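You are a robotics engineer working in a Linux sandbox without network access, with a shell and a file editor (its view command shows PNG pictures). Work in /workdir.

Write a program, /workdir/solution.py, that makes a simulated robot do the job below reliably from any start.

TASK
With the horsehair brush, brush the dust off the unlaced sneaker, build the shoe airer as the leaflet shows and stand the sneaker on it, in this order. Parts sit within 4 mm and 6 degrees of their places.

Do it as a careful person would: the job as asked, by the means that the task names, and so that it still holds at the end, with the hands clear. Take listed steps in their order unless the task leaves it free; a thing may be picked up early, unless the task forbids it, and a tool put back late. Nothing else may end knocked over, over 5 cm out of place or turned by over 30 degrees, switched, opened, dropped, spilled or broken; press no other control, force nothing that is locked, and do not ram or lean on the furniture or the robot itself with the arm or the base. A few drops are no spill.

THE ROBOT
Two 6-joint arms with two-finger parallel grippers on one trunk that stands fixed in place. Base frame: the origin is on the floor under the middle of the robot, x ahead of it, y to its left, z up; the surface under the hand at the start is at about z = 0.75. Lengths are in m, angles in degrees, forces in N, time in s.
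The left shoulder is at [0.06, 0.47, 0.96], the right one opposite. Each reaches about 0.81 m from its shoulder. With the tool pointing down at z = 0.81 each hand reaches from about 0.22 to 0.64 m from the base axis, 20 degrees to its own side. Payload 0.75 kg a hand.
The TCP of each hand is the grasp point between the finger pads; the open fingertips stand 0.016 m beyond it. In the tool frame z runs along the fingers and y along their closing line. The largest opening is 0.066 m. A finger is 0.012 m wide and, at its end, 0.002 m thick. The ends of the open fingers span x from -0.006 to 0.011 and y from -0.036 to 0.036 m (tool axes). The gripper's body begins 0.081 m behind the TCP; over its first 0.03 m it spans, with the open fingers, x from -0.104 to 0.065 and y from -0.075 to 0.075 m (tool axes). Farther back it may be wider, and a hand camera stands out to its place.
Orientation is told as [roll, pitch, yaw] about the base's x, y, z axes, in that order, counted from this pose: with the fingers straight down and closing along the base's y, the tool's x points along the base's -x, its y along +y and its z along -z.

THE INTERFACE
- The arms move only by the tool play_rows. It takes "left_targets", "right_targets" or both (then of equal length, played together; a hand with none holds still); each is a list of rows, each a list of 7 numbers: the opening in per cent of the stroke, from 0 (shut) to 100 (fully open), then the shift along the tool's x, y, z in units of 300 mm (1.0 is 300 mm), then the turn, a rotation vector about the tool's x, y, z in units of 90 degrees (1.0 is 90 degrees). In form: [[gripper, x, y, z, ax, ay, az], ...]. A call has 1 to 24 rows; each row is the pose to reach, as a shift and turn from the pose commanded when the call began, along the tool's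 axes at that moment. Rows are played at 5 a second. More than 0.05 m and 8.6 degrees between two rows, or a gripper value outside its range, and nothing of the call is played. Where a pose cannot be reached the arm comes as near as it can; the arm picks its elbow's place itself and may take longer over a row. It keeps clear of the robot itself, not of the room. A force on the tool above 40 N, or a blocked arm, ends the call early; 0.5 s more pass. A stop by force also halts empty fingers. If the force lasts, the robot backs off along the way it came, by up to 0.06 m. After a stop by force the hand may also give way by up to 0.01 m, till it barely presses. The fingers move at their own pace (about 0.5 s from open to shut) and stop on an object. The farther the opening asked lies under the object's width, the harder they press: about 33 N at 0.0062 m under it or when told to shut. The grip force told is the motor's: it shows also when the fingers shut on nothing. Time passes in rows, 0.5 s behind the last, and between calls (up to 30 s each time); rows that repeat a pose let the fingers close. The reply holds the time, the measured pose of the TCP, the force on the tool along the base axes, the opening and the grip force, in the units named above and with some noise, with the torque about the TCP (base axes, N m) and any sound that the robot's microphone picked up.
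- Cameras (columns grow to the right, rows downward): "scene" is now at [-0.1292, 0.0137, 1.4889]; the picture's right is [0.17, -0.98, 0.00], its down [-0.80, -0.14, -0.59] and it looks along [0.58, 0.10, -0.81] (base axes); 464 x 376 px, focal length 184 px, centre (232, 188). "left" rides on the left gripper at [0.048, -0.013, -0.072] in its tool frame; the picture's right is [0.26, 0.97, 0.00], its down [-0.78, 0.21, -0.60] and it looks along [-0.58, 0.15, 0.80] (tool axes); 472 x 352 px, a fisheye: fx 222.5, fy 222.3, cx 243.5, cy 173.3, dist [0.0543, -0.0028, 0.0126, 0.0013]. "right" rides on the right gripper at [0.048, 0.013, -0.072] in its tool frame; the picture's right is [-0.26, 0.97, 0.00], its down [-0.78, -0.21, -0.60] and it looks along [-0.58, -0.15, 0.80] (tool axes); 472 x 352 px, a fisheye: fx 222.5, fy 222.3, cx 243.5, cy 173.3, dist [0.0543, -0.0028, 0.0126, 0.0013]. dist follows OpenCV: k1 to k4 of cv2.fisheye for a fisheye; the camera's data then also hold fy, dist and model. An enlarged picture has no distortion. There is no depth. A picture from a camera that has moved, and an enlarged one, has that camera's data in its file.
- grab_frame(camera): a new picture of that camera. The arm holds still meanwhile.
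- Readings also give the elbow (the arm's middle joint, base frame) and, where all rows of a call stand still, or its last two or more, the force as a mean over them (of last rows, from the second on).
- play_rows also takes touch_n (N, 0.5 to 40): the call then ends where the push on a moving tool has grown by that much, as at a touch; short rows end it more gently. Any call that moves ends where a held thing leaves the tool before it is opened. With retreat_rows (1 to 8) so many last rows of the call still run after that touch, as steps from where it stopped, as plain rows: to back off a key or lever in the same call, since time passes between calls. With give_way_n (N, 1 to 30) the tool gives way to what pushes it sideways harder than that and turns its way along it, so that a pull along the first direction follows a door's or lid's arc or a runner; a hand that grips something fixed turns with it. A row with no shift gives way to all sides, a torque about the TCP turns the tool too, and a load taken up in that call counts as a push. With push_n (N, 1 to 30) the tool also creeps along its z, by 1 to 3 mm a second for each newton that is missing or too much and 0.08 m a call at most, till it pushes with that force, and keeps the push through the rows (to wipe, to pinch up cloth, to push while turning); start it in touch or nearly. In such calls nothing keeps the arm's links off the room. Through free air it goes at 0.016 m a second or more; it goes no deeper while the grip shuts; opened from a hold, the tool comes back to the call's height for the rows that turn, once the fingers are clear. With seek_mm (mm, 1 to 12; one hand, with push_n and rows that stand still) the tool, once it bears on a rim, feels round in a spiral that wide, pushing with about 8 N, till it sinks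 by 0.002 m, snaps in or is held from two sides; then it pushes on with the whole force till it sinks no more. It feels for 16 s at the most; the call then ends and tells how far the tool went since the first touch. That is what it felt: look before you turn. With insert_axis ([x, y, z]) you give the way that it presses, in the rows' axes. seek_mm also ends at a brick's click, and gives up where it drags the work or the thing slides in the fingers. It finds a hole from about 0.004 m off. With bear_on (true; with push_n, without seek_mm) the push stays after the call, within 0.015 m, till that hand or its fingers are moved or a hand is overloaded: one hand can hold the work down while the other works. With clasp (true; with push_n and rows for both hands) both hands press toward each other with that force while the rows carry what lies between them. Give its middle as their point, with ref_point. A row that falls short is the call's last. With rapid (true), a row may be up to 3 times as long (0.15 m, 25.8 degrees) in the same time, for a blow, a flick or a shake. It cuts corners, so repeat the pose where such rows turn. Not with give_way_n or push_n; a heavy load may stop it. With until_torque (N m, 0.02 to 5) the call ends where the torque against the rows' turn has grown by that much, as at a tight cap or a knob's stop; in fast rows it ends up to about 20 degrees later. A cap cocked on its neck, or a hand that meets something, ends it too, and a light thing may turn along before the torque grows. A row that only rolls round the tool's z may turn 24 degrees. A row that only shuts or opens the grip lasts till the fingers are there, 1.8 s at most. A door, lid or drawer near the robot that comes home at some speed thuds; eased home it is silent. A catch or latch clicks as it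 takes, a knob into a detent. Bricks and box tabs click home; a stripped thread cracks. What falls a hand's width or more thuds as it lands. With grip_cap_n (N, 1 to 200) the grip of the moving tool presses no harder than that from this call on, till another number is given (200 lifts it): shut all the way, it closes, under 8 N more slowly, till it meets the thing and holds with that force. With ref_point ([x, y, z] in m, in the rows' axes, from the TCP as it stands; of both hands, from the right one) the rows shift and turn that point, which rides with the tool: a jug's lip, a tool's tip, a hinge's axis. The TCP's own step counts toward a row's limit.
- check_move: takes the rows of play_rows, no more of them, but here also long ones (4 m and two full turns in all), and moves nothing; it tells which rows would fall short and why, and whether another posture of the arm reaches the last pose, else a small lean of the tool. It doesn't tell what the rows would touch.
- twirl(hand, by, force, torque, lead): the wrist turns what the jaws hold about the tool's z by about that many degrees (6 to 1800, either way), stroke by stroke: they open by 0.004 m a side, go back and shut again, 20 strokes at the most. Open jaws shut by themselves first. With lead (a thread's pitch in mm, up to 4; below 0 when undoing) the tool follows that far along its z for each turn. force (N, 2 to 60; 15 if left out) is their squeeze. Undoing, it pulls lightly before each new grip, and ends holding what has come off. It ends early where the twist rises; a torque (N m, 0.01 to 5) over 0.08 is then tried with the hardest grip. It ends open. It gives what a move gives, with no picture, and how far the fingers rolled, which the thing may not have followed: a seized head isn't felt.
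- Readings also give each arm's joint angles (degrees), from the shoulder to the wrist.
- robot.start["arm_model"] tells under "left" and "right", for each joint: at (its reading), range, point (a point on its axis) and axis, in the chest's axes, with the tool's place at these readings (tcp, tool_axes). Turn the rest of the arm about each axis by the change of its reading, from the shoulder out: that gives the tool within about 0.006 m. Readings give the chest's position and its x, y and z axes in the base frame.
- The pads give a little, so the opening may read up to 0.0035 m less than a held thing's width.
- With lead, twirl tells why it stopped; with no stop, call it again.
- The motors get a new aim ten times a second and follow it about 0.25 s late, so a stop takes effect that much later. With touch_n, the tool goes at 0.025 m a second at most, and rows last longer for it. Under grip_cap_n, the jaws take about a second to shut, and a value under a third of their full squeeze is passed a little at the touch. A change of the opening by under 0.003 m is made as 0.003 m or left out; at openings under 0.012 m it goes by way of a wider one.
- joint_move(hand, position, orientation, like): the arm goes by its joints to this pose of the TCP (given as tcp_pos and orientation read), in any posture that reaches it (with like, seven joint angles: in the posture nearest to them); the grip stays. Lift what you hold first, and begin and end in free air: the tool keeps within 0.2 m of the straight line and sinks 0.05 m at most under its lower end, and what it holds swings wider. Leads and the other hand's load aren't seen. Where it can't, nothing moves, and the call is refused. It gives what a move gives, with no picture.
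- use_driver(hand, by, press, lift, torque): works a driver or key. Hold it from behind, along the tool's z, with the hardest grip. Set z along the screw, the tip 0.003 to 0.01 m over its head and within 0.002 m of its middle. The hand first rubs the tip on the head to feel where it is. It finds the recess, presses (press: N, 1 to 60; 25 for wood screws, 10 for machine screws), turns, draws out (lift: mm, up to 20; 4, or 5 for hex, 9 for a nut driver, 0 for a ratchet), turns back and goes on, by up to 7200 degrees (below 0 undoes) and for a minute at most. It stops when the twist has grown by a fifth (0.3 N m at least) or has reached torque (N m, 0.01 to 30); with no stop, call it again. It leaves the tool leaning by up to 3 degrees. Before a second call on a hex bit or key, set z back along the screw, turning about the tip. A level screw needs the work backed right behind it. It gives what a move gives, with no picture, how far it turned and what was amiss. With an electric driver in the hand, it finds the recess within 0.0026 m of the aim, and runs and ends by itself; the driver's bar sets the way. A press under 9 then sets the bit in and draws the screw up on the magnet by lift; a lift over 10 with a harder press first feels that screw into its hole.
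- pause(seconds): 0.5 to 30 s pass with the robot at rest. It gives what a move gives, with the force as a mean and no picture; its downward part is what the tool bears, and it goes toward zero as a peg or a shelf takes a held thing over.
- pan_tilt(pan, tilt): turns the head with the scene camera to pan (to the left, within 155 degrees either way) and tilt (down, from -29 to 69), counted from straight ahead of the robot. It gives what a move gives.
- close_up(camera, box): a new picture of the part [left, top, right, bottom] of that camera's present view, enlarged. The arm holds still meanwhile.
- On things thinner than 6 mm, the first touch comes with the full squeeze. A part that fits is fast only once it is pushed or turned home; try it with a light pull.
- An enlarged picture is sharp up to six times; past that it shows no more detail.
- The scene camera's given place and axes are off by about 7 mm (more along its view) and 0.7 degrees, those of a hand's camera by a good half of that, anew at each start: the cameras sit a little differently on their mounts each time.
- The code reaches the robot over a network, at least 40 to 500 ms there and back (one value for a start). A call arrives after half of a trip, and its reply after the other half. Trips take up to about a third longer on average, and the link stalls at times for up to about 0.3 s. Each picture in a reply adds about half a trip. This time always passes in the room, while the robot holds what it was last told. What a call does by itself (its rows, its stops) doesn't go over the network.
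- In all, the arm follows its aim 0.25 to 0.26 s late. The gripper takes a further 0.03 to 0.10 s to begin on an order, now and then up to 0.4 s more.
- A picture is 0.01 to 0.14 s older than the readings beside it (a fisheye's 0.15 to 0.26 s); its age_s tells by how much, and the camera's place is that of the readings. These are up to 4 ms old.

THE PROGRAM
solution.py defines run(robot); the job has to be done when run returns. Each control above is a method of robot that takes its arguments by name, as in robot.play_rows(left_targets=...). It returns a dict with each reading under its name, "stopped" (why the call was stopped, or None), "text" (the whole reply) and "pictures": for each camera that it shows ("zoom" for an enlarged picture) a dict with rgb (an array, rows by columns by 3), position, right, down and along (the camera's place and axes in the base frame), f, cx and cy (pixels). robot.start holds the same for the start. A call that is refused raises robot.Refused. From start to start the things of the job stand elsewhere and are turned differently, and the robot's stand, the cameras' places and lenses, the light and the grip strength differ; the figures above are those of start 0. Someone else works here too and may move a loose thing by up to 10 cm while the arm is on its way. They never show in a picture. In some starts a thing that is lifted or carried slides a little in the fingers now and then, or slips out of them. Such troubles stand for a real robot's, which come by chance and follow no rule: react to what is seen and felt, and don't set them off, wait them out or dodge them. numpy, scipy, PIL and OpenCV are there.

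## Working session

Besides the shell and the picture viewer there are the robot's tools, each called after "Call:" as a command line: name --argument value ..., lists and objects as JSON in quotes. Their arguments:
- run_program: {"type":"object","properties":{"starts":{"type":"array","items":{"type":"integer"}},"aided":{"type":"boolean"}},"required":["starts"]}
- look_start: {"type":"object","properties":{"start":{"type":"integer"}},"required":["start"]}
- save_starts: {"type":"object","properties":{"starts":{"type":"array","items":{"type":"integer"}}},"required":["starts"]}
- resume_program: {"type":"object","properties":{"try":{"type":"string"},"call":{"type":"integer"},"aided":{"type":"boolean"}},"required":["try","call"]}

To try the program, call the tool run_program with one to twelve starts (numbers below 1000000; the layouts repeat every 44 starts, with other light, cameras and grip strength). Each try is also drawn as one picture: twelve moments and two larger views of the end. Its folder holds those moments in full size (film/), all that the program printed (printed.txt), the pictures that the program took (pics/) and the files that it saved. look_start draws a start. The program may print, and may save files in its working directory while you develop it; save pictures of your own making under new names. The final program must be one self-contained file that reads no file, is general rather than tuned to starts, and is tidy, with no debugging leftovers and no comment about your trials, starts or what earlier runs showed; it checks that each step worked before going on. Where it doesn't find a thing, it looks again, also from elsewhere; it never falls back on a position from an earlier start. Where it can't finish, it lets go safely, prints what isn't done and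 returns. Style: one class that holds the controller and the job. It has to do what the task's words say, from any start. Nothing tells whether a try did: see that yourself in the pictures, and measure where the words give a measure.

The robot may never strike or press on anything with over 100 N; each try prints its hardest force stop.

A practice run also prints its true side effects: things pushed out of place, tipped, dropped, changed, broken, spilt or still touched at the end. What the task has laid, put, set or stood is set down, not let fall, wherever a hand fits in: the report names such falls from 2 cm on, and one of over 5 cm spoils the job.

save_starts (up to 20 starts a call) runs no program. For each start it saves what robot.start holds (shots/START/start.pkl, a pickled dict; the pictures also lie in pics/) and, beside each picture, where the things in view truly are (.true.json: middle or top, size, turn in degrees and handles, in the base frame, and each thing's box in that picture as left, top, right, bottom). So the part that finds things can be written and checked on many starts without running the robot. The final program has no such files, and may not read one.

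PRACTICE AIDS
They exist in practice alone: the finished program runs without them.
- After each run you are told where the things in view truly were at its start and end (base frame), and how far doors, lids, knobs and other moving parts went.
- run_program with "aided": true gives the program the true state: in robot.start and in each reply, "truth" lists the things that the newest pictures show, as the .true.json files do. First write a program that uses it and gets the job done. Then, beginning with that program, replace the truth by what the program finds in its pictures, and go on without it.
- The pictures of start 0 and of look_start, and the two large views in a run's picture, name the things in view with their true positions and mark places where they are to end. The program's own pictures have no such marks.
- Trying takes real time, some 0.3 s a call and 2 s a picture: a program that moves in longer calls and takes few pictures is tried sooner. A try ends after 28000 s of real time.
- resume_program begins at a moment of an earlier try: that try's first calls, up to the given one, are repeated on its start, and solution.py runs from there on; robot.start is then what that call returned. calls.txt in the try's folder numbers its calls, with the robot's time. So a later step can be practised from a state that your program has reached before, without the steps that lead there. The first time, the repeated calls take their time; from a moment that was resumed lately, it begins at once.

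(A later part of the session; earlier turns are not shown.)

```bash
cd /workdir; cat src/d_fit* src/e_arm*
```

```text
# ---------------------------------------------------------------- pictures and model fitting

HUES = np.float32([[0.5, 3, 1.5], [0.5, -3, 1.5], [0.5, 0, -3]])  # weighs hue over brightness


def make_view(picture, camera, own=()):
    """A picture with its lens, its camera's frame, its gradients and things only it shows."""
    rgb = np.asarray(picture['rgb'], np.float32)
    soft = cv2.GaussianBlur(rgb, (0, 0), 0.7)
    return Record(camera=camera, own=list(own), rgb=rgb, f=picture['f'], dist=picture.get('dist'),
                  focal=np.array([picture['f'], picture.get('fy', picture['f'])]),
                  centre=np.array([picture['cx'], picture['cy']]) - 0.5,
                  slopes=[cv2.Sobel(soft, -1, k, 1 - k, ksize=3, scale=1 / 8) for k in (1, 0)],
                  level=cv2.GaussianBlur(rgb.mean(2), (0, 0), 2) + 25)


def camera_pose(picture):
    return pose(picture['position'], nearest_axes([picture[k] for k in ('right', 'down', 'along')]))


def project(view, points):
    """Pixels of points in the base frame, and whether the picture covers them."""
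    local = apply(inverse(world(view.camera)), points)
    radius = norm(local[..., :2]) + 1e-12
    angle = np.arctan2(radius, local[..., 2])
    if view.dist is None:
        out = np.tan(np.minimum(angle, 1.3))
    else:
        out = angle * np.polyval([*view.dist[::-1], 1], np.minimum(angle, 1.3) ** 2)
    pixels = local[..., :2] * (out / radius)[..., None] * view.focal + view.centre
    size = np.array(view.rgb.shape[1::-1])
    return pixels, (angle < 1.08) & ((pixels > 2) & (pixels < size - 3)).all(-1)


def sample(image, pixels):
    return cv2.remap(image, pixels.astype(np.float32), None, cv2.INTER_LINEAR,
                     borderMode=cv2.BORDER_REPLICATE)


def cast(origin, rays, things):
    """Distance, index of the thing and face normal where each ray first meets a thing."""
    depth, index = np.full(len(rays), np.inf), np.full(len(rays), -1)
    normals = np.zeros((len(rays), 3))
    for k, thing in enumerate(things):
        at, planes = world(thing), thing.shape.planes
        start, ways = apply(inverse(at), origin), rays @ at[:3, :3]
        ends = (thing.shape.bounds - start)[:, None] / (ways + 1e-12)
        near = np.flatnonzero(ends.min(0).max(1) < np.minimum(ends.max(0).min(1), depth))
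        rate = (ways[near] @ planes[..., :3].reshape(-1, 3).T).reshape(len(near), len(planes), 6)
        rate[rate == 0] = 1e-12
        length = (planes[..., 3] - planes[..., :3] @ start) / rate
        entry = np.where(rate < 0, length, -np.inf)
        first = entry.max(2)
        leave = np.where(rate > 0, length, np.inf).min(2)
        first[(first > leave) | (first < 0)] = np.inf
        rows, best = np.arange(len(near)), first.argmin(1)
        face = planes[best, entry[rows, best].argmax(1), :3]
        hit = first[rows, best] < depth[near]
        depth[near[hit]], index[near[hit]] = first[rows, best][hit], k
        normals[near[hit]] = face[hit] @ at[:3, :3].T
    return depth, index, normals


def tones(things, index, normals):
    """The colours to expect where rays have met things; not a number where that isn't known."""
    colours = np.array([thing.shape.colour or (np.nan,) * 3 for thing in things] + [(np.nan,) * 3])
    return colours[index] * (0.7 + 0.3 * normals[..., 2:])


def visible_edges(view, things, wanted):
    """The edge points of the wanted things that a view shows, with the contrast to expect."""
    eye, things = world(view.camera)[:3, 3], things + view.own
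    ranks = np.array([wanted.index(thing) if thing in wanted else -1 for thing in things] + [-1])
    found = [np.zeros((0, 10))]
    for thing, rank in zip(things, ranks):
        if rank >= 0:
            at, shape = world(thing), thing.shape
            points, tangents = apply(at, shape.points), shape.tangents @ at[:3, :3].T
            spacing = shape.pitch * view.f * norm(np.cross(unit(points - eye), tangents))
            share = np.minimum(1, spacing / norm(points - eye) / 5)
            keep = project(view, points)[1] & (np.arange(len(points)) * 0.618034 % 1 < share)
            swell = (shape.points * shape.swell) @ at[:3, :3].T
            found.append(np.c_[points, tangents, swell, np.full(len(points), rank)][keep])
    points, tangents, swell, owner = np.split(np.vstack(found), [3, 6, 9], axis=1)
    owner = owner[:, 0].astype(int)
    away = norm(points - eye)
    aside = unit(np.cross(points - eye, tangents)) * (away / view.f)[:, None]
    depth, index, normals = (a.reshape(2, len(points), *a.shape[1:]) for a in cast(
        eye, unit(np.vstack([points - 1.3 * aside, points + 1.3 * aside]) - eye), things))
    tone = tones(things, index, normals)
    flat = (index[0] == index[1]) & ((normals[0] * normals[1]).sum(1) > 0.9)
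    side, rows = (ranks[index[1]] == owner).astype(int), np.arange(len(points))
    keep = (depth.min(0) > away * (1 - 6 / view.f) - MM) & (ranks[index[side, rows]] == owner) & ~flat
    contrast = (tone[1] - tone[0]) / (tone.mean((0, 2))[:, None] + 25)
    # A shadow can turn a somewhat brighter ground into a darker one: there only the hue counts.
    ratio, grey = tone[side, rows].sum(1) / tone[1 - side, rows].sum(1), unit(tone.sum(0))
    shaded = (index[0] != index[1]) & (normals[1 - side, rows, 2] > 0.98) & (abs(ratio - 0.75) < 0.25)
    contrast = np.nan_to_num(contrast - grey * (shaded * (contrast * grey).sum(1))[:, None])
    return Record(points=points[keep], tangents=tangents[keep], aside=aside[keep],
                  owner=owner[keep], contrast=contrast[keep], side=side[keep],
                  tone=tone[side, rows][keep], swell=swell[keep])


def edge_peaks(view, pixels, normals, contrast, glossy, span):
    """Offsets and strengths of the four best colour steps across each model edge. At a glossy
    thing the step may also go the other way."""
    offsets = np.arange(-span, span + 1.0)
    line = pixels[:, None] + offsets[:, None] * normals[:, None]
    along = normals[:, None, ::-1] * (1, -1)
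    slope = sum(sample(image, line + k * along) * normals[:, axis, None, None]
                for axis, image in enumerate(view.slopes) for k in (-1.5, 0, 1.5)) / 3
    signed = (norm(contrast) > 0.2)[:, None]
    answer = np.where(signed, (slope * unit(contrast)[:, None]).sum(2), norm(slope))
    answer[glossy] = np.maximum(answer, 0.7 * norm(slope))[glossy]
    before, here, after = answer[:, :-2], answer[:, 1:-1], answer[:, 2:]
    strength = np.maximum(here, 0) / sample(view.level, line)[:, 1:-1]
    strength *= (here >= before) & (here > after)
    place = offsets[1:-1] + (after - before) / (2 * np.maximum(2 * here - before - after, 1e-6))
    best = np.argsort(-strength * np.exp(-(offsets[1:-1] / span) ** 2), axis=1)[:, :4]
    strength = np.take_along_axis(strength, best, 1)
    expected = np.where(signed, 0.03 + 0.04 * norm(contrast)[:, None], 0.06)
    return (np.take_along_axis(place, best, 1).clip(-span, span),
            strength ** 2 / (strength ** 2 + expected ** 2), signed[:, 0])


def linearise(views, things, wanted, free, doubt):
    """Edge offsets in all views, and how they change with the free frames' parameters and with
    the size of each wanted thing."""
    parts = []
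    for view in views:
        edges = visible_edges(view, things, wanted)
        if not len(edges.points):
            continue
        pixels = project(view, edges.points)[0]
        rate = np.stack([project(view, edges.points + 1e-5 * axis)[0] - pixels
                         for axis in np.eye(3)], 2) / 1e-5
        normals = unit(np.einsum('nik,nk->ni', rate, edges.tangents))[:, ::-1] * (1, -1)
        pull = np.einsum('ni,nik->nk', normals, rate)
        sign = np.sign((pull * edges.aside).sum(1))[:, None]
        normals, pull = normals * sign, pull * sign
        columns = []
        for node, scale in free:
            at = world(node)
            moves = np.array([hangs_on(thing, node) for thing in wanted], float)[edges.owner]
            moves -= hangs_on(view.camera, node)
            lever = np.cross(edges.points - at[:3, 3], pull)
            columns.append(np.c_[pull @ at[:3, :3], lever @ at[:3, :3]] @ scale * moves[:, None])
        columns.append((pull * edges.swell).sum(1)[:, None] * np.eye(len(wanted))[edges.owner])
        slope = np.hstack(columns)
        span = int(np.clip(2.5 * doubt * np.percentile(norm(slope), 90), 5, 60))
        glossy = np.array([thing.shape.glossy for thing in wanted])[edges.owner]
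        peaks = edge_peaks(view, pixels, normals, edges.contrast, glossy, span)
        parts.append((slope, *peaks, edges.owner))
    return [np.concatenate(column) for column in zip(*parts)]


def fit(views, things, wanted, free, tries=1):
    """Move the free frames, each given as (frame, spread), till the models meet the pictures.

    Several guesses are drawn from the spreads and annealed side by side. The result tells for
    each wanted thing how many clear edge points it should show and how many of them were met, and
    what doubt is left.
    """
    homes = [node.at for node, _ in free]
    cuts = np.cumsum([scale.shape[1] for _, scale in free])
    state = np.zeros(cuts[-1])
    result = Record(met=np.zeros(len(wanted)), count=np.zeros(len(wanted)), support=0)
    for doubt, count in ((1.0, tries), (0.1, 1), (0.0, 1)):
        measured = linearise(views, things, wanted, free, doubt)
        if not measured:
            return result
        slope, places, strengths, signed, owner = measured
        slope = slope[:, slope.any(0) | (np.arange(slope.shape[1]) < cuts[-1])]
        state = np.pad(state[:cuts[-1]], (0, slope.shape[1] - cuts[-1]))
        identity, weight = np.eye(len(state)), np.where(signed, 0.3, 0.15)
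        steps = np.random.default_rng(0).normal(size=(count, len(state)))
        steps[0] = 0
        widest = np.clip(doubt * np.median(norm(slope)) * (0.3 if count > 1 else 0.7), 1.2, 8)
        for width in np.geomspace(widest, 0.8, 10 if doubt else 5):
            errors = places - (steps @ slope.T)[..., None]
            belief = strengths * np.exp(-0.5 * (errors / width) ** 2)
            total = belief.sum(2) + 0.1
            normal = (slope.T * (weight * (1 - 0.1 / total))[:, None]) @ slope / width ** 2
            force = (weight * (belief * errors).sum(2) / total) @ slope / width ** 2
            steps += np.linalg.solve(normal + identity, (force - state - steps)[..., None])[..., 0]
        scores = np.log(total / 0.1) @ weight - 0.5 * norm(state + steps) ** 2
        best = scores.argmax()
        state += steps[best]
        for (node, scale), home, part in zip(free, homes, np.split(state, cuts)):
            node.at = home @ moved(np.eye(4), scale @ part)
    met = (strengths * (np.abs(errors[best]) < 1.3)).max(1) > 0.3
    result.met, result.count = (np.bincount(owner, a, len(wanted)) for a in (met & signed, signed))
    rates = slope[:, :2].T ** 2 * signed
    spare = 2 * rates.max()
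    result.support = ((rates @ met + spare) / (rates.sum(1) + spare + 1e-9)).min()
    left = np.linalg.inv(normal[best] + identity)
    result.doubt = [scale @ left[end - scale.shape[1]:end, end - scale.shape[1]:end] @ scale.T
                    for (_, scale), end in zip(free, cuts)]
    return result


def search(view, things, thing, extent, grain, yaws, count):
    """The likeliest poses of a thing that stands within an extent of where it is put, with scores.

    The picture is mapped onto level planes. There the colours and the steps in colour that the
    model should show at its edges are compared, for each place and each turn.
    """
    home, eye = thing.at, world(view.camera)[:3, 3]
    centre, size = home[:3, 3], np.round(np.array(extent) / grain).astype(int)
    border = round((norm(thing.shape.corners).max() + 0.04) / grain)
    cells = np.stack(np.meshgrid(*(np.arange(-n - border, n + border + 1) for n in size), [0],
                                 indexing='ij'), -1)[:, :, 0] * grain
    soft = cv2.GaussianBlur(view.rgb, (0, 0), 0.5 * grain * view.f / norm(centre - eye))
    levels = centre + np.arange(0.008, 0.14, 0.016)[:, None] * (0, 0, 1)
    planes = [np.log(sample(soft, project(view, level + cells)[0]) + 25) for level in levels]
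    rays = unit(levels[0] + cells[::7, ::7].reshape(-1, 3) - eye)
    expected = np.log(tones(things, *cast(eye, rays, things)[1:]) + 25)
    light = np.nanmedian(planes[0][::7, ::7].reshape(-1, 3) - expected, axis=0)
    scores = np.zeros((len(yaws), *2 * size + 1), np.float32)
    for score, yaw in zip(scores, yaws):
        thing.at = pose(centre, spin(z=yaw)[:3, :3] @ home[:3, :3])
        edges = visible_edges(view, things, thing.parts)
        for k in np.linspace(0, len(edges.side) - 1, 80 if len(edges.side) else 0).astype(int):
            level = np.abs(levels[:, 2] - edges.points[k, 2]).argmin()
            rays = edges.points[k] + np.outer((0, 1), edges.aside[k]) - eye
            spot, beside = (eye - centre + rays * (levels[level] - eye)[2] / rays[:, 2:])[:, :2] / grain
            starts = np.round(spot + border + np.outer((-1.5, 1.5), unit(beside - spot))).astype(int)
            seen = [planes[level][a:a + len(score), b:b + score.shape[1]] for a, b in starts]
            weights = np.float32(edges.contrast[k] / (0.04 + 0.3 * norm(edges.contrast[k]) ** 2))
            wrong = (seen[edges.side[k]] - np.float32(light + np.log(edges.tone[k] + 25))) @ HUES
            score += np.clip((seen[1] - seen[0]) @ weights, -0.5, 1) + np.maximum(1 - norm(wrong), -0.5)
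    thing.at, places = home, []
    for _ in range(count):
        k, row, column = np.unravel_index(scores.argmax(), scores.shape)
        x, y = (np.array([row, column]) - size) * grain
        places.append((scores.max() / 160, pose(centre + (x, y, 0), spin(z=yaws[k])[:3, :3] @ home[:3, :3])))
        near = np.abs(np.sin((np.array(yaws) - yaws[k]) * DEG)) < 0.4
        scores[near, max(row - 8, 0):row + 9, max(column - 8, 0):column + 9] = -np.inf
    return places


# ---------------------------------------------------------------- arms

JOINTS = [0, 1, 3, 4, 5, 6]  # the model's third joint is fixed
DOWN = spin(y=180)
STROKE = 66 * MM
REACH = 0.597  # shoulder to wrist, short of a straight elbow
FRICTION = np.array([0.12, 0.72, 0.36, 0.15, 0.22, 0.12]) * DEG  # how far a joint trails its aim
SAG = np.array([0, 3.2, 1.0, 0, 0, 0]) * DEG  # per metre of lever
# What the readings may be off by: joint offsets, bending per metre of lever, a part that changes
# with the posture, and the place of the base.
ERRORS = np.r_[np.array([1, 1, 1, 2, 2, 2]) * DEG, [1.5 * DEG] * 6,
               [1.2 * MM] * 3, [0.35 * DEG] * 3, [8 * MM] * 3]
PASSING = slice(12, 18)
WRIST_FLIP = np.array([0, 0, 0, 1, 0, 1]) * math.pi


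def reading(reply, name):
    return pose(reply[name + '_tcp_pos']) @ spin(*reply[name + '_orientation']) @ DOWN


def make_arm(start, name):
    """An arm's joint axes from the robot's own description, its body and its state."""
    model = start['arm_model'][name]
    chest = pose(start['chest position'], np.array(start['chest axes']).T)
    rows = {key: np.array(model[key], float)[JOINTS] for key in ('at', 'range', 'point', 'axis')}
    tool, home = frame(reading(start, name)), rows['at'] * DEG
    mount = inverse(tool.at) @ camera_pose(start['pictures'][name])
    arm = Record(name=name, home=home, limits=rows['range'] * DEG,
                 home_tool=chest @ pose(model['tcp'], nearest_axes(model['tool_axes'])),
                 points=apply(chest, rows['point']), axes=unit(rows['axis'] @ chest[:3, :3].T),
                 tool=tool, mount=mount, camera=frame(mount, tool), pod=frame(None, tool, CAMERA_POD),
                 fingers=[frame(None, tool, shape) for shape in FINGERS], forearm=frame(shape=FOREARM),
                 joints=home, aim=home, trail=np.zeros(6),
                 errors=np.zeros(len(ERRORS)), doubt=np.diag(ERRORS ** 2),
                 opening=STROKE, width=STROKE, held=None, hold=frame(None, tool), origin=None)
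    arm.body = arm.fingers + [frame(None, *pair) for pair in zip(arm.fingers, KNUCKLES)]
    arm.body += [frame(None, tool, PALM), arm.forearm]
    return arm


def forward(arm, joints):
    """The tool's pose as the motors tell it, its Jacobian and the places of the joints."""
    axes, place, points, ways = np.eye(3), np.zeros(3), [], []
    for point, axis, angle in zip(arm.points, arm.axes, joints - arm.home):
        points.append(axes @ point + place)
        ways.append(axes @ axis)
        axes = axes @ turn(axis * angle)
        place = points[-1] - axes @ point
    tool, points, ways = pose(place, axes) @ arm.home_tool, np.array(points), np.array(ways)
    return tool, np.vstack([np.cross(ways, tool[:3, 3] - points).T, ways.T]), points


def error_rates(jacobian):
    """How the tool's pose changes with each of the ERRORS."""
    return np.hstack([jacobian, jacobian * jacobian[2], np.eye(6), np.eye(6, 3)])


def true_forward(arm, joints):
    """The same with the errors that the pictures have shown."""
    tool, jacobian, points = forward(arm, joints + arm.errors[:6])
    return moved(tool, error_rates(jacobian)[:, 6:] @ arm.errors[6:]), jacobian, points


def solve(model, arm, target, joints):
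    """Joint angles near the given ones at which a model of the arm meets the target, or None."""
    for _ in range(20):
        tool, jacobian, _ = model(arm, joints)
        error = gap(tool, target)
        if np.abs(error).max() < 2e-5:
            return joints
        step = np.linalg.solve(jacobian.T @ jacobian + 1e-6 * np.eye(6), jacobian.T @ error)
        joints = joints + step * min(1, 0.5 / np.abs(step).max())
    return None


def wrist_of(arm, tool):
    """Where the wrist is, seen from the shoulder."""
    return apply(tool @ inverse(arm.home_tool), arm.points[4]) - arm.points[1]


def stretch(arm, tool):
    """How far the wrist is from the shoulder; the readings' errors shift it a little."""
    return norm(wrist_of(arm, tool) - arm.errors[-3:])


def within_reach(arm, tool):
    """Whether a pose may be planned for; the last millimetres are kept for corrections."""
    return stretch(arm, tool) < REACH + 3 * MM


def leeway(arm, joints):
    return np.minimum(joints - arm.limits[:, 0], arm.limits[:, 1] - joints).min()


def joints_for(arm, target):
    """The elbow-up posture for a pose of the tool, or None if it is out of reach."""
    if not 0.2 < stretch(arm, target) < REACH + 7 * MM:
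        return None
    joints = arm.home.copy()
    then, now = (complex(*wrist_of(arm, tool)[:2]) for tool in (arm.home_tool, target))
    joints[0] += np.angle(now / then) * arm.axes[0, 2]
    tool, jacobian, _ = forward(arm, joints)
    joints[5] += turn_of(target @ inverse(tool)) @ jacobian[3:, 5]
    joints = solve(true_forward, arm, target, joints)
    if joints is not None and math.sin(joints[4]) < 0:
        joints = solve(true_forward, arm, target, joints * (1, 1, 1, 1, -1, 1) + WRIST_FLIP)
    if joints is None:
        return None
    joints = (joints + math.pi) % math.tau - math.pi
    return joints if leeway(arm, joints) > 3 * DEG and joints[4] > 12 * DEG else None


def effort(arm, joints):
    """A cost for a posture: far from the present one, near a joint's limit, with a straight wrist
    or a straight elbow."""
    reach = stretch(arm, true_forward(arm, joints)[0])
    return (np.abs(joints - arm.joints).max() / 3 + max(0, 25 - leeway(arm, joints) / DEG) / 5
            + 0.7 / math.sin(joints[4]) + max(0, reach - 0.55) / 0.02)


def drawn_in(arm, target):
    """The pose moved level toward the shoulder, as far as it lies out of reach."""
    wrist = wrist_of(arm, target) - arm.errors[-3:]
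    excess = norm(wrist[:2]) - math.sqrt(max(REACH ** 2 - wrist[2] ** 2, 0.05))
    return shift(*-max(excess, 0) * unit(wrist[:2])) @ target


def path_through(arm, joints, corners, pace):
    """Postures, a row apart, along straight lines through poses; None if one is out of reach."""
    path = [joints]
    for corner in corners:
        first, last = path[-1], joints_for(arm, corner)
        if last is None:
            return None
        start = true_forward(arm, first)[0]
        step, swing = gap(start, corner), np.abs(last - first).max()
        count = math.ceil(max(norm(step[:3]) / pace, norm(step[3:]) / 0.12, swing / 0.12, 1))
        for share in np.arange(1, count) / count:
            target, guess = moved(start, step * share), first + (last - first) * share
            if swing > math.pi / 2:
                target[:3, :3] = true_forward(arm, guess)[0][:3, :3]
            path.append(solve(true_forward, arm, drawn_in(arm, target), guess))
            if path[-1] is None or np.abs(path[-1] - path[-2]).max() > 0.4:
                return None
        path.append(last)
    return path[1:]


def set_body(arm, joints, width):
    """Put the arm's frames in a posture."""
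    arm.tool.at, jacobian, points = true_forward(arm, joints)
    for finger, side in zip(arm.fingers, (1, -1)):
        finger.at = shift(y=side * width / 2)
    back, across = unit(points[2] - points[4]), jacobian[3:, 2]
    arm.forearm.at = pose(points[4], nearest_axes([back, across, np.cross(back, across)]))


def set_joints(arm, told):
    """Follow a reading of the tool's pose; what was learned about the last posture fades."""
    joints = solve(forward, arm, told, arm.joints)
    keep = np.ones(len(ERRORS))
    keep[PASSING] = math.exp(-norm(joints - arm.joints) / 0.6 - 0.01)
    arm.errors *= keep
    arm.doubt = arm.doubt * np.outer(keep, keep) + np.diag(ERRORS ** 2 * (1 - keep ** 2))
    arm.joints = joints
    set_body(arm, joints, arm.width)


def tool_rates(arm):
    """The error rates along the tool's own axes."""
    tool, jacobian, _ = true_forward(arm, arm.joints)
    return np.kron(np.eye(2), tool[:3, :3].T) @ error_rates(jacobian)


def learn(arm, doubt_left):
    """Kalman update of the arm's errors, after a fit has moved its tool frame."""
    step = gap(np.eye(4), inverse(true_forward(arm, arm.joints)[0]) @ arm.tool.at)
    rates = tool_rates(arm)
    before = rates @ arm.doubt @ rates.T
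    gain = arm.doubt @ rates.T @ np.linalg.inv(before)
    arm.errors += gain @ step
    arm.doubt -= gain @ (before - doubt_left) @ gain.T


def lead(arm, joints, trail):
    """How far the motors' aim has to be ahead of the joints, for friction and weight."""
    return FRICTION * trail + SAG * forward(arm, joints)[1][2]
```

```bash
cd /workdir; cat src/f_kinds* src/g_control*
```

```text
# ---------------------------------------------------------------- how the things are found and held

TABLE_TOP, BOARD_TOP = 0.75, 0.756
FINGERTIP = shift(4.2 * MM, 0, 17.9 * MM)


def leaning(shape, height, angles):
    """A thing rolled onto an edge, as a slanting hand takes or leaves it; each pose with a cost."""
    poses = [shift(z=height * MM) @ spin(x=angle) @ shift(z=-height * MM) for angle in angles]
    return [((angle / 10) ** 2, shift(z=-apply(at, shape.corners)[:, 2].min()) @ at)
            for angle, at in zip(angles, poses)]


def grasps_along(site, offsets, tilts, leans, flips=(0, 0)):
    """Tool poses that close across a site's x axis with the fingertips at it. Each has a cost;
    flips gives that of having the hand's camera behind the fingers and ahead of them."""
    return [Record(key=object(), leans=leans, cost=abs(offset) / 40 + (tilt / 25) ** 2 + flips[flip],
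                   at=site @ shift(offset * MM, 0, 5 * MM * math.sin(abs(tilt) * DEG))
                   @ spin(y=tilt) @ spin(z=180 * flip) @ DOWN @ inverse(FINGERTIP))
            for offset, tilt, flip in itertools.product(offsets, tilts, (0, 1))]


def pinches(side, x, tilts, cost=0):
    """Grasps of the wall beside the sneaker's ankle, on its right (-1) or its left side (1)."""
    wall = shift(x * MM, side * 38 * MM, 60 * MM) @ spin(x=8.5 * side, z=8.5 * side)
    return grasps_along(wall, [0], tilts, leaning(SNEAKER[0], 76, np.arange(0, 29, 7) * -side),
                        (cost + 1 - side, cost + 1 + side))


# A search goes by grain and yaws; sharpness is the share of the edges that a good fit meets. The
# fingers are open by gape round a thing, within widths on it, and reach down its sides by depth.
# play: how it may shift in them. slack: how far from its place it may end.
FIXTURE_KIND = dict(sharpness=0.9, grain=4 * MM, yaws=range(-45, 46, 5))
PART_KIND = dict(play=spread([1.5, 0.2, 1], [0.5, 2, 0.4]), slack=4 * MM)
SIDE_KIND = dict(PART_KIND, sharpness=0.85, grain=3 * MM, yaws=range(0, 360, 4),
                 gape=26 * MM, widths=(4 * MM, 13 * MM), depth=35 * MM,
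                 grasps=grasps_along(shift(z=34 * MM) @ spin(z=90), (-15, 0), range(-30, 31, 10),
                                     leaning(SIDE, 0, [0])))
SLAT_KIND = dict(PART_KIND, sharpness=0.92, grain=2 * MM, yaws=range(0, 180, 4),
                 gape=27 * MM, widths=(11 * MM, 20 * MM), depth=12 * MM,
                 grasps=grasps_along(shift(z=3.5 * MM), range(-26, 27, 13), range(-40, 41, 10),
                                     leaning(SLAT, 9, (0, -10, 10, -20, 20))))
HEEL_STOP_KIND = dict(SLAT_KIND, sharpness=0.85, gape=38 * MM, depth=22 * MM,
                      grasps=grasps_along(shift(z=20 * MM), range(-26, 27, 13), range(-40, 41, 10),
                                          leaning(HEEL_STOP, 28, (0, -15, 15, -24, 24, -30, 30))))
BRUSH_LEANS = leaning(BRUSH[1], 32, (0, -8, 8, -16, 16, -22, 22))
# For brushing it is held at the end that works, where a push has no leverage on the grip. Its
# other end is on the camera's side.
BRUSHING_GRASPS = [grasp for grasp in grasps_along(shift(z=18 * MM), (-38, 38), (-12, -3, 6), BRUSH_LEANS)
                   if grasp.at[0, 0] * grasp.at[0, 3] < 0]
BRUSH_KIND = dict(sharpness=0.72, grain=3 * MM, yaws=range(0, 180, 8), slack=8 * MM,
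                  gape=58 * MM, widths=(34 * MM, 45 * MM), depth=24 * MM,
                  play=spread([1.5, 0.6, 1], [2.5, 2, 1]),
                  grasps=grasps_along(shift(z=18 * MM), range(-24, 25, 12), range(-50, 51, 10),
                                      BRUSH_LEANS))
PINCHES = {side: pinches(side, -66, [-10]) for side in (-1, 1)}
SNEAKER_KIND = dict(sharpness=0.58, grain=4 * MM, yaws=range(0, 360, 8), slack=9 * MM,
                    gape=36 * MM, widths=(4 * MM, 21 * MM), depth=32 * MM,
                    grasps=sum((PINCHES[side] + pinches(side, -82, (0, 10, 20), 3) for side in (-1, 1)), []),
                    play=spread([1.5, 0.3, 1.2], [3, 3, 2]))


# ---------------------------------------------------------------- places

def tipped(y, z, angle):
    """A side with its high end tipped down, from that end's shift in millimetres."""
    return shift(0, (y - 124.8) * MM, z * MM) @ spin(x=angle) @ shift(y=124.8 * MM)


# The ways into a place, as poses seen from it. A side is hardly shorter than its slot: one end
# goes in first and slides up to the slot's end, then the other end comes down.
LAY_DOWN = [shift(z=12 * MM), shift(z=-4 * MM)]
BACK_IN = [shift(x * MM, 0, z * MM) for x, z in ((7, 14), (4, 3), (1, -3))]
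DROP_IN = [shift(z=z * MM) for z in (21, 14, 14, -2.5)]
SLIDE_IN = [tipped(*step) for step in ((5, 23, 3), (5, 17, 3), (5, 7, 3), (-2, 7, 3), (-2, 7, 3),
                                       (-2, 7, 3), (-2, 6, 0), (0, -2.5, 0))]


def make_place(at, parent, entry=LAY_DOWN, cost=0):
    return frame(at, parent, entry=entry, cost=cost)


def fits_between(thing, width):
    return thing.widths[0] < width < thing.widths[1]


def sits(thing, places, share=1):
    return any(misplaced(thing, world(place)).max() < share * thing.slack for place in places)


# ---------------------------------------------------------------- the dusty part of the sneaker

def upper_at(along, up):
    """Points on the sneaker's upper. along counts the stations from the heel by the right side
    round the toe; up is 0 at the sole, 1 at half height, 2 at the top and 3 on the middle line."""
    rings = SNEAKER_RINGS[1:] * MM
    loop = np.concatenate([rings[..., [0, 1, 3]], rings[:, ::-1, [0, 2, 3]]], 1)
    grid = np.concatenate([loop, (loop[-1:] + loop[-1:, ::-1]) / 2 + (0, 0, 2 * MM)])
    where = np.broadcast_arrays(np.expand_dims(up, -1), np.expand_dims(along, -1), range(3))
    return ndimage.map_coordinates(grid, where, order=1, mode='grid-wrap')


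def make_patch(side, along, up):
    """A part of the upper: lengthwise strokes that zigzag up and down it, its axes (along, up and
    out), and spots to watch."""
    along = np.array(along) if side < 0 else 23 - np.array(along[::-1])
    u, v = along.mean(), np.mean(up)
    ahead = unit(upper_at(u + 0.7, v) - upper_at(u - 0.7, v))
    out = unit(np.cross(ahead, upper_at(u, v + 0.45) - upper_at(u, v - 0.45)))
    heights = np.interp(range(18), (0, 4, 8.5, 13, 17), (*up, *up, up[0]))
    shares = np.linspace(-0.1, 1.1, 8)
    return Record(key=object(), side=side, gain=0, points=upper_at(np.tile(along, 9), heights),
                  axes=np.array([ahead, np.cross(out, ahead), out]).T,
                  spots=upper_at(along[0] + shares * np.ptp(along), up[0] + shares[:, None] * np.ptp(up)))


def make_patches():
    """Two rows of patches from heel to toe on either side. All of the heel goes with the right."""
    low, high = (0.3, 0.85), (1.3, 1.8)
    heel = [make_patch(-1, along, up) for along in ((-2.3, -0.9), (-0.1, 1.3)) for up in (low, high)]
    return heel + [make_patch(side, along, up) for side in (-1, 1) for along, up in (
        ((2.1, 3.1), low), ((2.1, 3.1), high), ((3.75, 4.55), low), ((3.75, 4.55), high),
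        ((5.2, 6.0), low), ((6.65, 7.4), low), ((8.05, 8.9), (0.35, 1.0)), ((9.45, 10.5), (0.45, 1.3)),
        ((5.1, 5.8), (1.3, 1.75)), ((6.25, 6.95), (1.3, 1.7)), ((7.3, 8.05), (1.4, 1.75)),
        ((8.2, 9.3), (1.85, 2.5)))]


def brush_poses(patch, end):
    """Poses of the brush across a patch's strokes, with a corner at one end of its bristles at the
    origin and the rest slanting away; each with a cost. Strokes along the brush would turn it in
    the fingers."""
    for roll, pitch, yaw in itertools.product((-23, 23), (19, 11, 4), (0, -30, 30)):
        at = pose(axes=patch.axes) @ spin(roll, pitch * end, 90 * end + yaw)
        corner = min(BRUSH[1].corners, key=lambda corner: apply(at, corner) @ patch.axes[:, 2])
        yield Record(cost=((19 - pitch) / 9) ** 2 + abs(yaw) / 25, at=at @ shift(*-corner))


# ---------------------------------------------------------------- the controller and the job

PARKED = {'left': shift(0.28, 0.66, 1.08) @ spin(z=40) @ DOWN,
          'right': shift(0.33, -0.55, 1.13) @ spin(z=-40) @ DOWN}
ON_TABLE = spread([3, 3, 0], [0, 0, 2])
STAND_OFF = 45 * MM  # of the brush from the sneaker, before and after a rub
HEAD_DOUBT = spread([4, 4, 10], 0.45)
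MOUNT_DOUBT = spread([3, 3, 5], 0.3)


class ShoeCare:
    """The controller and the job. A step that goes wrong raises RuntimeError."""

    def __init__(self, robot):
        self.robot = robot
        self.arms = [make_arm(robot.start, name) for name in ('left', 'right')]
        self.head = frame()
        self.board = make_thing('board', BOARD, CLEATS, **FIXTURE_KIND)
        self.foot = make_thing('foot', FOOT, **FIXTURE_KIND)
        self.sides = [make_thing('side', SIDE, **SIDE_KIND) for _ in range(2)]
        self.heel_stop = make_thing('heel stop', HEEL_STOP, **HEEL_STOP_KIND)
        self.slats = [make_thing('slat', SLAT, **SLAT_KIND) for _ in range(5)]
        self.brush = make_thing('brush', *BRUSH, **BRUSH_KIND)
        self.sneaker = make_thing('sneaker', *SNEAKER, **SNEAKER_KIND)
        self.table = frame(shape=TABLE)
        self.room = [self.table, frame(shape=PLATFORM)]
        self.known = []
        self.patches = make_patches()
        self.dusty = list(self.patches)
        self.pans = itertools.cycle((0, 15, -15))
        self.grasp, self.shunned = None, []
        self.read(robot.start)

    # ------------------------------------------------------------ moving

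    def read(self, reply):
        for arm in self.arms:
            arm.width = reply[arm.name + '_gripper_width']
            arm.joints, before = np.array(reply[arm.name + '_joint angles'])[JOINTS] * DEG, arm.joints
            if norm(arm.joints - before) < 1:
                arm.joints = before
            set_joints(arm, reading(reply, arm.name))

    def drive(self, arm, path):
        """Play postures as rows, each with its lead."""
        start, old_trail = arm.joints, arm.trail
        bias = arm.aim - start - lead(arm, start, old_trail)
        place, trail, aims = start, old_trail, []
        for joints in path:
            moves = np.abs(joints - place) > 0.04 * DEG
            place, trail = np.where(moves, joints, place), np.where(moves, np.sign(joints - place), trail)
            if not aims and np.abs(trail - old_trail).max() > 1:
                aims.append(start + bias + lead(arm, start, trail))
            aims.append(place + bias + lead(arm, place, trail))
        self.play(arm, aims)
        arm.trail = trail

    def play(self, arm, aims):
        """Send the motors' aims as rows that aren't too long, and keep track of what is commanded."""
        chain = [arm.aim]
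        for aim in aims:
            step = gap(forward(arm, chain[-1])[0], forward(arm, aim)[0])
            count = 1 + int(max(norm(step[:3]) / 0.047, norm(step[3:]) / 0.14))
            chain += list(np.linspace(chain[-1], aim, count + 1)[1:])
        for first in range(1, len(chain), 24):
            part, start = chain[first:first + 24], arm.joints
            back = inverse(forward(arm, arm.aim)[0])
            steps = [gap(np.eye(4), back @ forward(arm, aim)[0]) for aim in part]
            rows = [[100 * arm.opening / STROKE, *step[:3] / 0.3, *step[3:] / (90 * DEG)]
                    for step in steps]
            reply = self.robot.play_rows(**{arm.name + '_targets': np.array(rows).tolist()})
            self.read(reply)
            if reply['stopped']:
                arm.trail = np.sign(arm.joints - start)
                arm.aim = arm.joints + lead(arm, arm.joints, arm.trail)
                raise RuntimeError('the %s hand was stopped' % arm.name)
            arm.aim = part[-1]

    def go(self, arm, *corners, pace=8 * MM):
        """Take the tool along straight lines through poses."""
        path = path_through(arm, arm.joints, corners, pace)
        if path is None:
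            raise RuntimeError('a pose is out of the %s hand\'s reach' % arm.name)
        self.drive(arm, path)

    def lift(self, arm, height, pace=8 * MM):
        self.go(arm, drawn_in(arm, shift(z=height) @ arm.tool.at), pace=pace)

    def settle(self, arm):
        """Take the lead out of the motors' aim, so that an arm which is to stay doesn't creep on."""
        self.play(arm, [arm.aim - FRICTION * arm.trail])
        arm.trail = np.zeros(6)

    def grip(self, arm, opening, rows=3):
        arm.opening = opening
        self.play(arm, [arm.aim] * rows)

    def clearance(self, arm, joints, width, spared=(), enough=25 * MM):
        """The least gap between an arm, with what it holds, and all else. The fingers and their
        load may come near the spared things."""
        set_body(arm, joints, width)
        load = arm.held.parts if arm.held else []
        moving = arm.body + [arm.pod] + load
        others = [other for other in self.in_sight() if other not in moving]
        (low, high), (other_low, other_high) = bounds_of(moving), bounds_of(others)
        apart = np.maximum(low[:, None] - other_high, other_low - high[:, None]).max(2)
        for i, j in np.argwhere(apart < enough):
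            if enough > 0 and not (others[j] in spared and moving[i] in arm.fingers + load):
                enough = distance(moving[i], others[j], enough)
        set_body(arm, arm.joints, arm.width)
        return enough

    def route(self, arm, target, spare=0):
        """Postures that lead up, across and down to a pose, as low as is safe; or None."""
        start, width = arm.tool.at, arm.width if arm.held else arm.opening
        lowest, highest = sorted((start[2, 3], target[2, 3]))
        for level in np.arange(min(highest, lowest + 0.06), 1.2, 0.02):
            path = [arm.joints]
            corners = [drawn_in(arm, shift(z=max(level - end[2, 3], 0)) @ end) for end in (start, target)]
            for corner, margin in zip(corners + [target], (None, 20 * MM + spare, 2 * MM + spare)):
                leg = path_through(arm, path[-1], [corner], 35 * MM)
                if leg is None or margin and any(self.clearance(arm, joints, width, (), margin) < margin
                                                 for joints in leg + path[-1:]):
                    break
                path += leg
            else:
                return path[1:]
        return None

    def travel(self, arm, target):
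        path = self.route(arm, target)
        if path is None:
            raise RuntimeError('no free way for the %s hand' % arm.name)
        self.drive(arm, path)

    def park(self, arm):
        """Take a hand out of the other one's way and out of the scene camera's view."""
        if norm(gap(arm.tool.at, PARKED[arm.name])[:3]) > 0.04:
            self.travel(arm, PARKED[arm.name])
```

```bash
cd /workdir; cat src/h_see*; cat src/j_brush*
```

```text
    # ------------------------------------------------------------ looking

    def hand_view(self, arm):
        picture = self.robot.grab_frame(camera=arm.name)['pictures'][arm.name]
        set_joints(arm, camera_pose(picture) @ inverse(arm.mount))
        return make_view(picture, arm.camera)

    def head_view(self, points):
        """The scene camera's enlarged picture of some points."""
        pixels = project(self.overview, points)[0]
        size = np.array(self.overview.rgb.shape[1::-1])
        half = size * np.clip((np.ptp(pixels, axis=0) / size).max(), 1 / 6, 0.99) / 2
        middle = np.clip((pixels.min(0) + pixels.max(0)) / 2, half, size - half)
        reply = self.robot.close_up(camera='scene', box=np.r_[middle - half, middle + half].tolist())
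        return make_view(reply['pictures']['zoom'], self.head)

    def view_of(self, thing, margin=10 * MM):
        corners = apply(world(thing), thing.corners)
        return self.head_view(np.vstack([corners + step for step in block((-1, 1), (-1, 1), (0, 1)) / MM * margin]))

    def in_sight(self):
        return (self.room + [part for thing in self.known for part in thing.parts]
                + [part for arm in self.arms for part in arm.body])

    def measure(self, views, things, loose, arm=None, tries=24, least=0.6):
        """Fit the loose frames, and an arm's tool, to the views. Tells whether enough of each
        thing's edges were met; if not, nothing changes."""
        free = list(loose)
        if arm:
            rates = tool_rates(arm)
            free.append((arm.tool, np.linalg.cholesky(rates @ arm.doubt @ rates.T)))
        homes = [node.at for node, _ in free]
        wanted = [part for other in self.known for part in other.parts] + (arm.fingers if arm else [])
        result = fit(views, self.in_sight(), wanted, free, tries)
        for thing in things:
            own = [part in thing.parts for part in wanted]
            share = result.met[own].sum() / max(result.count[own].sum(), 20)
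            if min(share, result.support + 0.1) < least * thing.sharpness:
                for (node, _), home in zip(free, homes):
                    node.at = home
                return False
        if arm:
            learn(arm, result.doubt[-1])
        return True

    def calibrate_camera(self, arm):
        """Find how the hand's camera sits on its mount, from the fingers at two openings."""
        views = []
        for opening in (STROKE / 3, STROKE):
            self.grip(arm, opening, 5)
            views.append(self.hand_view(arm))
            for part in arm.body[:4]:
                views[-1].own.append(frame(inverse(arm.tool.at) @ world(part), arm.tool, part.shape))
        fingers = views[0].own[:2] + views[1].own[:2]
        fits = []
        for x, y in ((0, 0), (0, 4), (0, -4), (4, 0), (-4, 0)):
            arm.camera.at = arm.mount @ shift(x * MM, y * MM)
            for tries in (64, 1):
                result = fit(views, [self.table], fingers, [(arm.camera, MOUNT_DOUBT)], tries)
            fits.append((result.met.sum() / max(result.count.sum(), 20), arm.camera.at))
        share, arm.camera.at = max(fits, key=lambda pair: pair[0])
        if share < 0.6:
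            raise RuntimeError('the %s camera does not show its fingers' % arm.name)

    def calibrate_arm(self, arm):
        """Learn the errors of an arm's readings from views of the foot in unlike postures."""
        side, seen = math.copysign(1, arm.points[0, 1]), 0
        for roll, pitch, yaw in ((0, 0, 0), (-35, 0, 70), (0, -35, -50), (-15, 15, -20), (-15, -15, 30)):
            target = drawn_in(arm, world(self.foot) @ shift(0, 0, 0.17)
                              @ spin(side * roll, pitch) @ spin(z=side * yaw) @ DOWN)
            if self.route(arm, target):
                self.travel(arm, target)
                seen += self.measure([self.hand_view(arm)], [self.foot], [], arm, tries=96, least=0.75)
            if seen == 3:
                return self.park(arm)
        raise RuntimeError('the %s hand does not see the foot' % arm.name)

    def survey(self):
        """Find the board with the foot and the sides, and with them the scene camera's place."""
        self.read(self.robot.pan_tilt(pan=next(self.pans), tilt=55))
        picture = self.robot.grab_frame(camera='scene')['pictures']['scene']
        self.head.at = camera_pose(picture)
        self.overview = make_view(picture, self.head)
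        self.foot.parent, self.foot.at = None, shift(0.42, 0.05, BOARD_TOP)
        places = search(self.overview, [frame(shape=TABLE), frame(self.foot.at, None, BOARD), self.foot],
                        self.foot, (0.2, 0.35), 5 * MM, range(-12, 13, 4), 3)
        self.known = [self.board, self.foot] + self.sides
        for thing, x, y in zip(self.known[1:], (0, -0.05, 0.05), (0, 0.275, 0.275)):
            thing.parent, thing.at = self.board, shift(x, y)
        for _, self.board.at in places:
            views = [self.head_view(apply(self.board.at, block((-130, 130), (y - 160, y + 160), (0, 50))))
                     for y in (280, 0, -280)]
            loose = [(self.board, spread([8, 8, 0], [0, 0, 1])), (self.head, HEAD_DOUBT)]
            loose += [(thing, spread([1, 1.5, 0], [0, 0, 0.3])) for thing in self.known[1:]]
            if self.measure(views, [self.foot], loose, tries=64):
                self.room[2:] = [frame(None, self.board, KEEP_OUT)]
                return
        self.known = []
        raise RuntimeError('the board with the foot was not found')

    def grounded(self, at, eye):
        """A pose moved along the line of sight onto the table, the board or the foot."""
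        floors = [self.table] + [thing for thing in (self.board, self.foot) if thing in self.known]
        height = 1 - cast(np.r_[at[:2, 3], 1], np.array([[0, 0, -1.0]]), floors)[0][0]
        ray = at[:3, 3] - eye
        return shift(*ray * (height - at[2, 3]) / ray[2]) @ at

    def spot(self, view, group, centre, extent):
        """Search a view for like things that are not known. Those found become known; the others
        are returned."""
        like = group[0]
        probe = make_thing(like.name, *(part.shape for part in like.parts))
        probe.at = shift(*centre[:2], (TABLE_TOP + BOARD_TOP) / 2)
        things, places = self.in_sight() + probe.parts, []
        for score, at in search(view, things, probe, extent, like.grain, like.yaws, 3 + 2 * len(group)):
            probe.at = self.grounded(at, world(view.camera)[:3, 3])
            if not any(overlap(probe, other) for other in self.known):
                for scale, tries in ((2, 32), (1, 1)):
                    result = fit([view], things, probe.parts, [(probe, scale * ON_TABLE)], tries)
                in_full = len(visible_edges(view, probe.parts, probe.parts).points)
                share = result.met.sum() / max(result.count.sum(), 0.5 * in_full, 20) / like.sharpness
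                if min(share, result.support / like.sharpness) > 0.75:
                    places.append((share + score, probe.at))
        missing = list(group)
        for _, probe.at in sorted(places, key=lambda place: -place[0]):
            if missing and not any(overlap(probe, other) for other in self.known):
                thing = missing.pop(0)
                flip = like.yaws.stop == 180 and world(thing)[:3, 0] @ probe.at[:3, 0] < 0
                thing.parent, thing.at = None, probe.at @ spin(z=180 * flip)
                self.known.append(thing)
        return missing

    def views_from_hands(self, centre):
        """Pictures of a spot from each empty hand that can get above it."""
        for arm in sorted(self.arms, key=lambda arm: norm(arm.points[1] - centre)):
            target = drawn_in(arm, shift(centre[0] - 0.03, centre[1], TABLE_TOP + 0.22) @ DOWN)
            if not arm.held and norm(target[:2, 3] - centre[:2]) < 0.22 and self.route(arm, target):
                arm.opening = STROKE
                self.travel(arm, target)
                view = self.hand_view(arm)
                self.park(arm)
                yield view

    def find(self, group, centre, extent):
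        """Find like things round a centre, else anywhere on and behind the board: with the scene
        camera, and with the hands' cameras."""
        self.known = [thing for thing in self.known if thing not in group]
        tiles = apply(world(self.board), list(itertools.product((0, 0.22), (-0.33, -0.11, 0.11, 0.33), [0])))
        tiles = [(tile, (0.13, 0.13)) for tile in tiles[norm(tiles - centre).argsort()]]
        looks = [(False, centre, extent), (True, centre, extent)]
        looks += [(False, *tile) for tile in tiles] + [(True, *tile) for tile in tiles[:3]]
        for by_hand, middle, extent in looks:
            reach = np.array(extent) + np.abs(group[0].shape.corners).max()
            middle = np.r_[middle[:2], TABLE_TOP]
            for view in self.views_from_hands(middle) if by_hand else [
                    self.head_view(middle + block((-1, 1), (-1, 1), (0, 1)) / MM * (*reach, 0.03))]:
                group = self.spot(view, group, middle, extent)
                if not group:
                    return
        raise RuntimeError('the %s was not found' % group[0].name)

    def refresh(self, thing):
        """Measure a thing that no hand holds, and search for it if it isn't where it was. The
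        parts of the airer hide each other, so less of them has to show."""
        if thing in self.known:
            view = self.view_of(thing, 20 * MM)
            tests = [(1, 24, 0.75), (3, 96, 0.75)] + [(0.3, 1, 0.5)] * hangs_on(thing, self.foot)
            if any(self.measure([view], [thing], [(thing, scale * ON_TABLE)], None, tries, least)
                   for scale, tries, least in tests):
                return
        self.find([thing], world(thing)[:3, 3], (0.12, 0.12))
    # ------------------------------------------------------------ brushing

    def brush_corners(self, at, brush, patch, depth):
        """The right tool's poses along a patch's zigzag, with the sneaker at some pose."""
        return [self.tool_for(self.arms[1], at @ shift(*point) @ brush)
                for point in patch.points - depth * patch.axes[:, 2]]

    def brush_choices(self, patch):
        """The best ways to hold the brush to a patch that keep the hands apart."""
        left, right = self.arms
        choices = []
        for brush in brush_poses(patch, np.sign(self.tool_for(right, np.eye(4))[0, 3])):
            tools = self.brush_corners(world(self.sneaker), brush.at, patch, 15 * MM)[4:6]
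            if all(distance(frame(tool, None, PALM), part, 20 * MM) > 15 * MM
                   for tool in tools for part in left.body[:-1] + self.sneaker.parts):
                choices.append(brush)
        return sorted(choices, key=COST)[:8]

    def stations(self, patch):
        """Where to hold the sneaker, low over the foot, and how to hold the brush to a patch."""
        facing, brushes = spin(z=-math.atan2(*patch.axes[1::-1, 2]) / DEG), self.brush_choices(patch)
        for tilt, heading in itertools.product((0, 15, 30), range(150, 286, 15)):
            turned = spin(y=-tilt, z=heading) @ facing
            middle = world(self.foot)[:3, 3] - (0, 0, apply(turned, self.sneaker.corners)[:, 2].min())
            for x, y, z, brush in itertools.product((-0.04, 0.03, 0.1), (-0.04, 0.03, 0.1),
                                                    (0.045, 0.075, 0.11, 0.15), brushes):
                yield Record(at=shift(*middle + (x, y, z)) @ turned, brush=brush.at, postures=[],
                             cost=brush.cost + tilt / 30 + abs(heading - 210) / 90 + 15 * z)

    def reaches(self, patch, way):
        """Whether the hands reach all of a patch; adds their postures and efforts to the way."""
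        left, right = self.arms
        way.joints = joints_for(left, self.tool_for(left, way.at))
        if way.joints is None:
            return False
        for depth, corner in ((15 * MM, 0), (15 * MM, 13), (-STAND_OFF, 0)):
            tool = self.brush_corners(way.at, way.brush, patch, depth)[corner]
            way.postures.append(joints_for(right, tool))
            if way.postures[-1] is None or np.ptp(way.postures, axis=0).max() > 0.6:
                return False
        way.cost += effort(left, way.joints) + max(effort(right, joints) for joints in way.postures) - 2.3
        return True

    def has_room(self, patch, way):
        """Whether both hands can get to their poses and have room there."""
        left, right = self.arms
        if self.clearance(left, way.joints, left.width) < 15 * MM:
            return False
        set_body(left, way.joints, left.width)
        free = (all(self.clearance(right, posture, right.width, self.sneaker.parts) > 10 * MM
                    for posture in way.postures)
                and self.route(right, true_forward(right, way.postures[-1])[0], 10 * MM))
        set_body(left, left.joints, left.width)
        return free and self.route(left, self.tool_for(left, way.at))

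    def station(self, patch):
        """The easiest way to have both hands at a patch."""
        ways = sorted(self.stations(patch), key=COST)
        while ways:
            way = ways.pop(0)
            if way.postures:
                if self.has_room(patch, way):
                    return way
            elif self.reaches(patch, way):
                bisect.insort(ways, way, key=COST)
        raise RuntimeError('the brush does not reach a part of the sneaker')

    def rub(self, patch, brush, depth):
        """Run the bristles to and fro over a patch, then take the brush away."""
        right, at = self.arms[1], world(self.sneaker)
        clear = self.brush_corners(at, brush, patch, -STAND_OFF)[0]
        self.travel(right, clear)
        self.check_load(right)
        self.go(right, *self.brush_corners(at, brush, patch, depth), clear, pace=14 * MM)
        self.rest_brush()

    def rest_brush(self):
        right = self.arms[1]
        self.travel(right, drawn_in(right, world(self.board) @ shift(-0.02, -0.31, 0.17) @ DOWN))
        self.watch_load(right)

    def hues(self, patch):
        """How blue the spots of a patch look; not a number where they don't show plain leather.
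        The dust is beige, so this grows as it comes off."""
        view = self.watch_load(self.arms[0])
        colours = np.log(cv2.GaussianBlur(view.rgb, (0, 0), 1.5) + 1)
        hues, square = colours[..., 2] - colours[..., 0], np.ones((7, 7))
        steep = cv2.morphologyEx(np.dstack([hues, colours[..., 1] / 4]), cv2.MORPH_GRADIENT, square)
        hues[(steep.max(2) > 0.07) | (view.rgb.mean(2) < 70)] = np.nan
        return sample(hues, project(view, apply(world(self.sneaker), patch.spots))[0])

    def clean(self, patch):
        """Brush a patch, each time more firmly, till its hue has changed much at once, or has
        changed and changes no more."""
        if max(norm(turn_of(arm.hold.at)) for arm in self.arms) > 28 * DEG:
            raise RuntimeError('the brush or the sneaker has turned in the fingers')
        left, way = self.arms[0], self.station(patch)
        self.travel(left, self.tool_for(left, way.at))
        self.settle(left)
        hues = self.hues(patch)
        for depth in (9, 11, 13, 16):
            self.rub(patch, way.brush, depth * MM)
            before, hues = hues, self.hues(patch)
            changes = (hues - before)[np.isfinite(hues - before)]
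            change = np.median(changes) if len(changes) > 5 else 0
            patch.gain += change
            if change > 0.02 or change < 0.004 and patch.gain > 0.008:
                break
        self.dusty.remove(patch)
```

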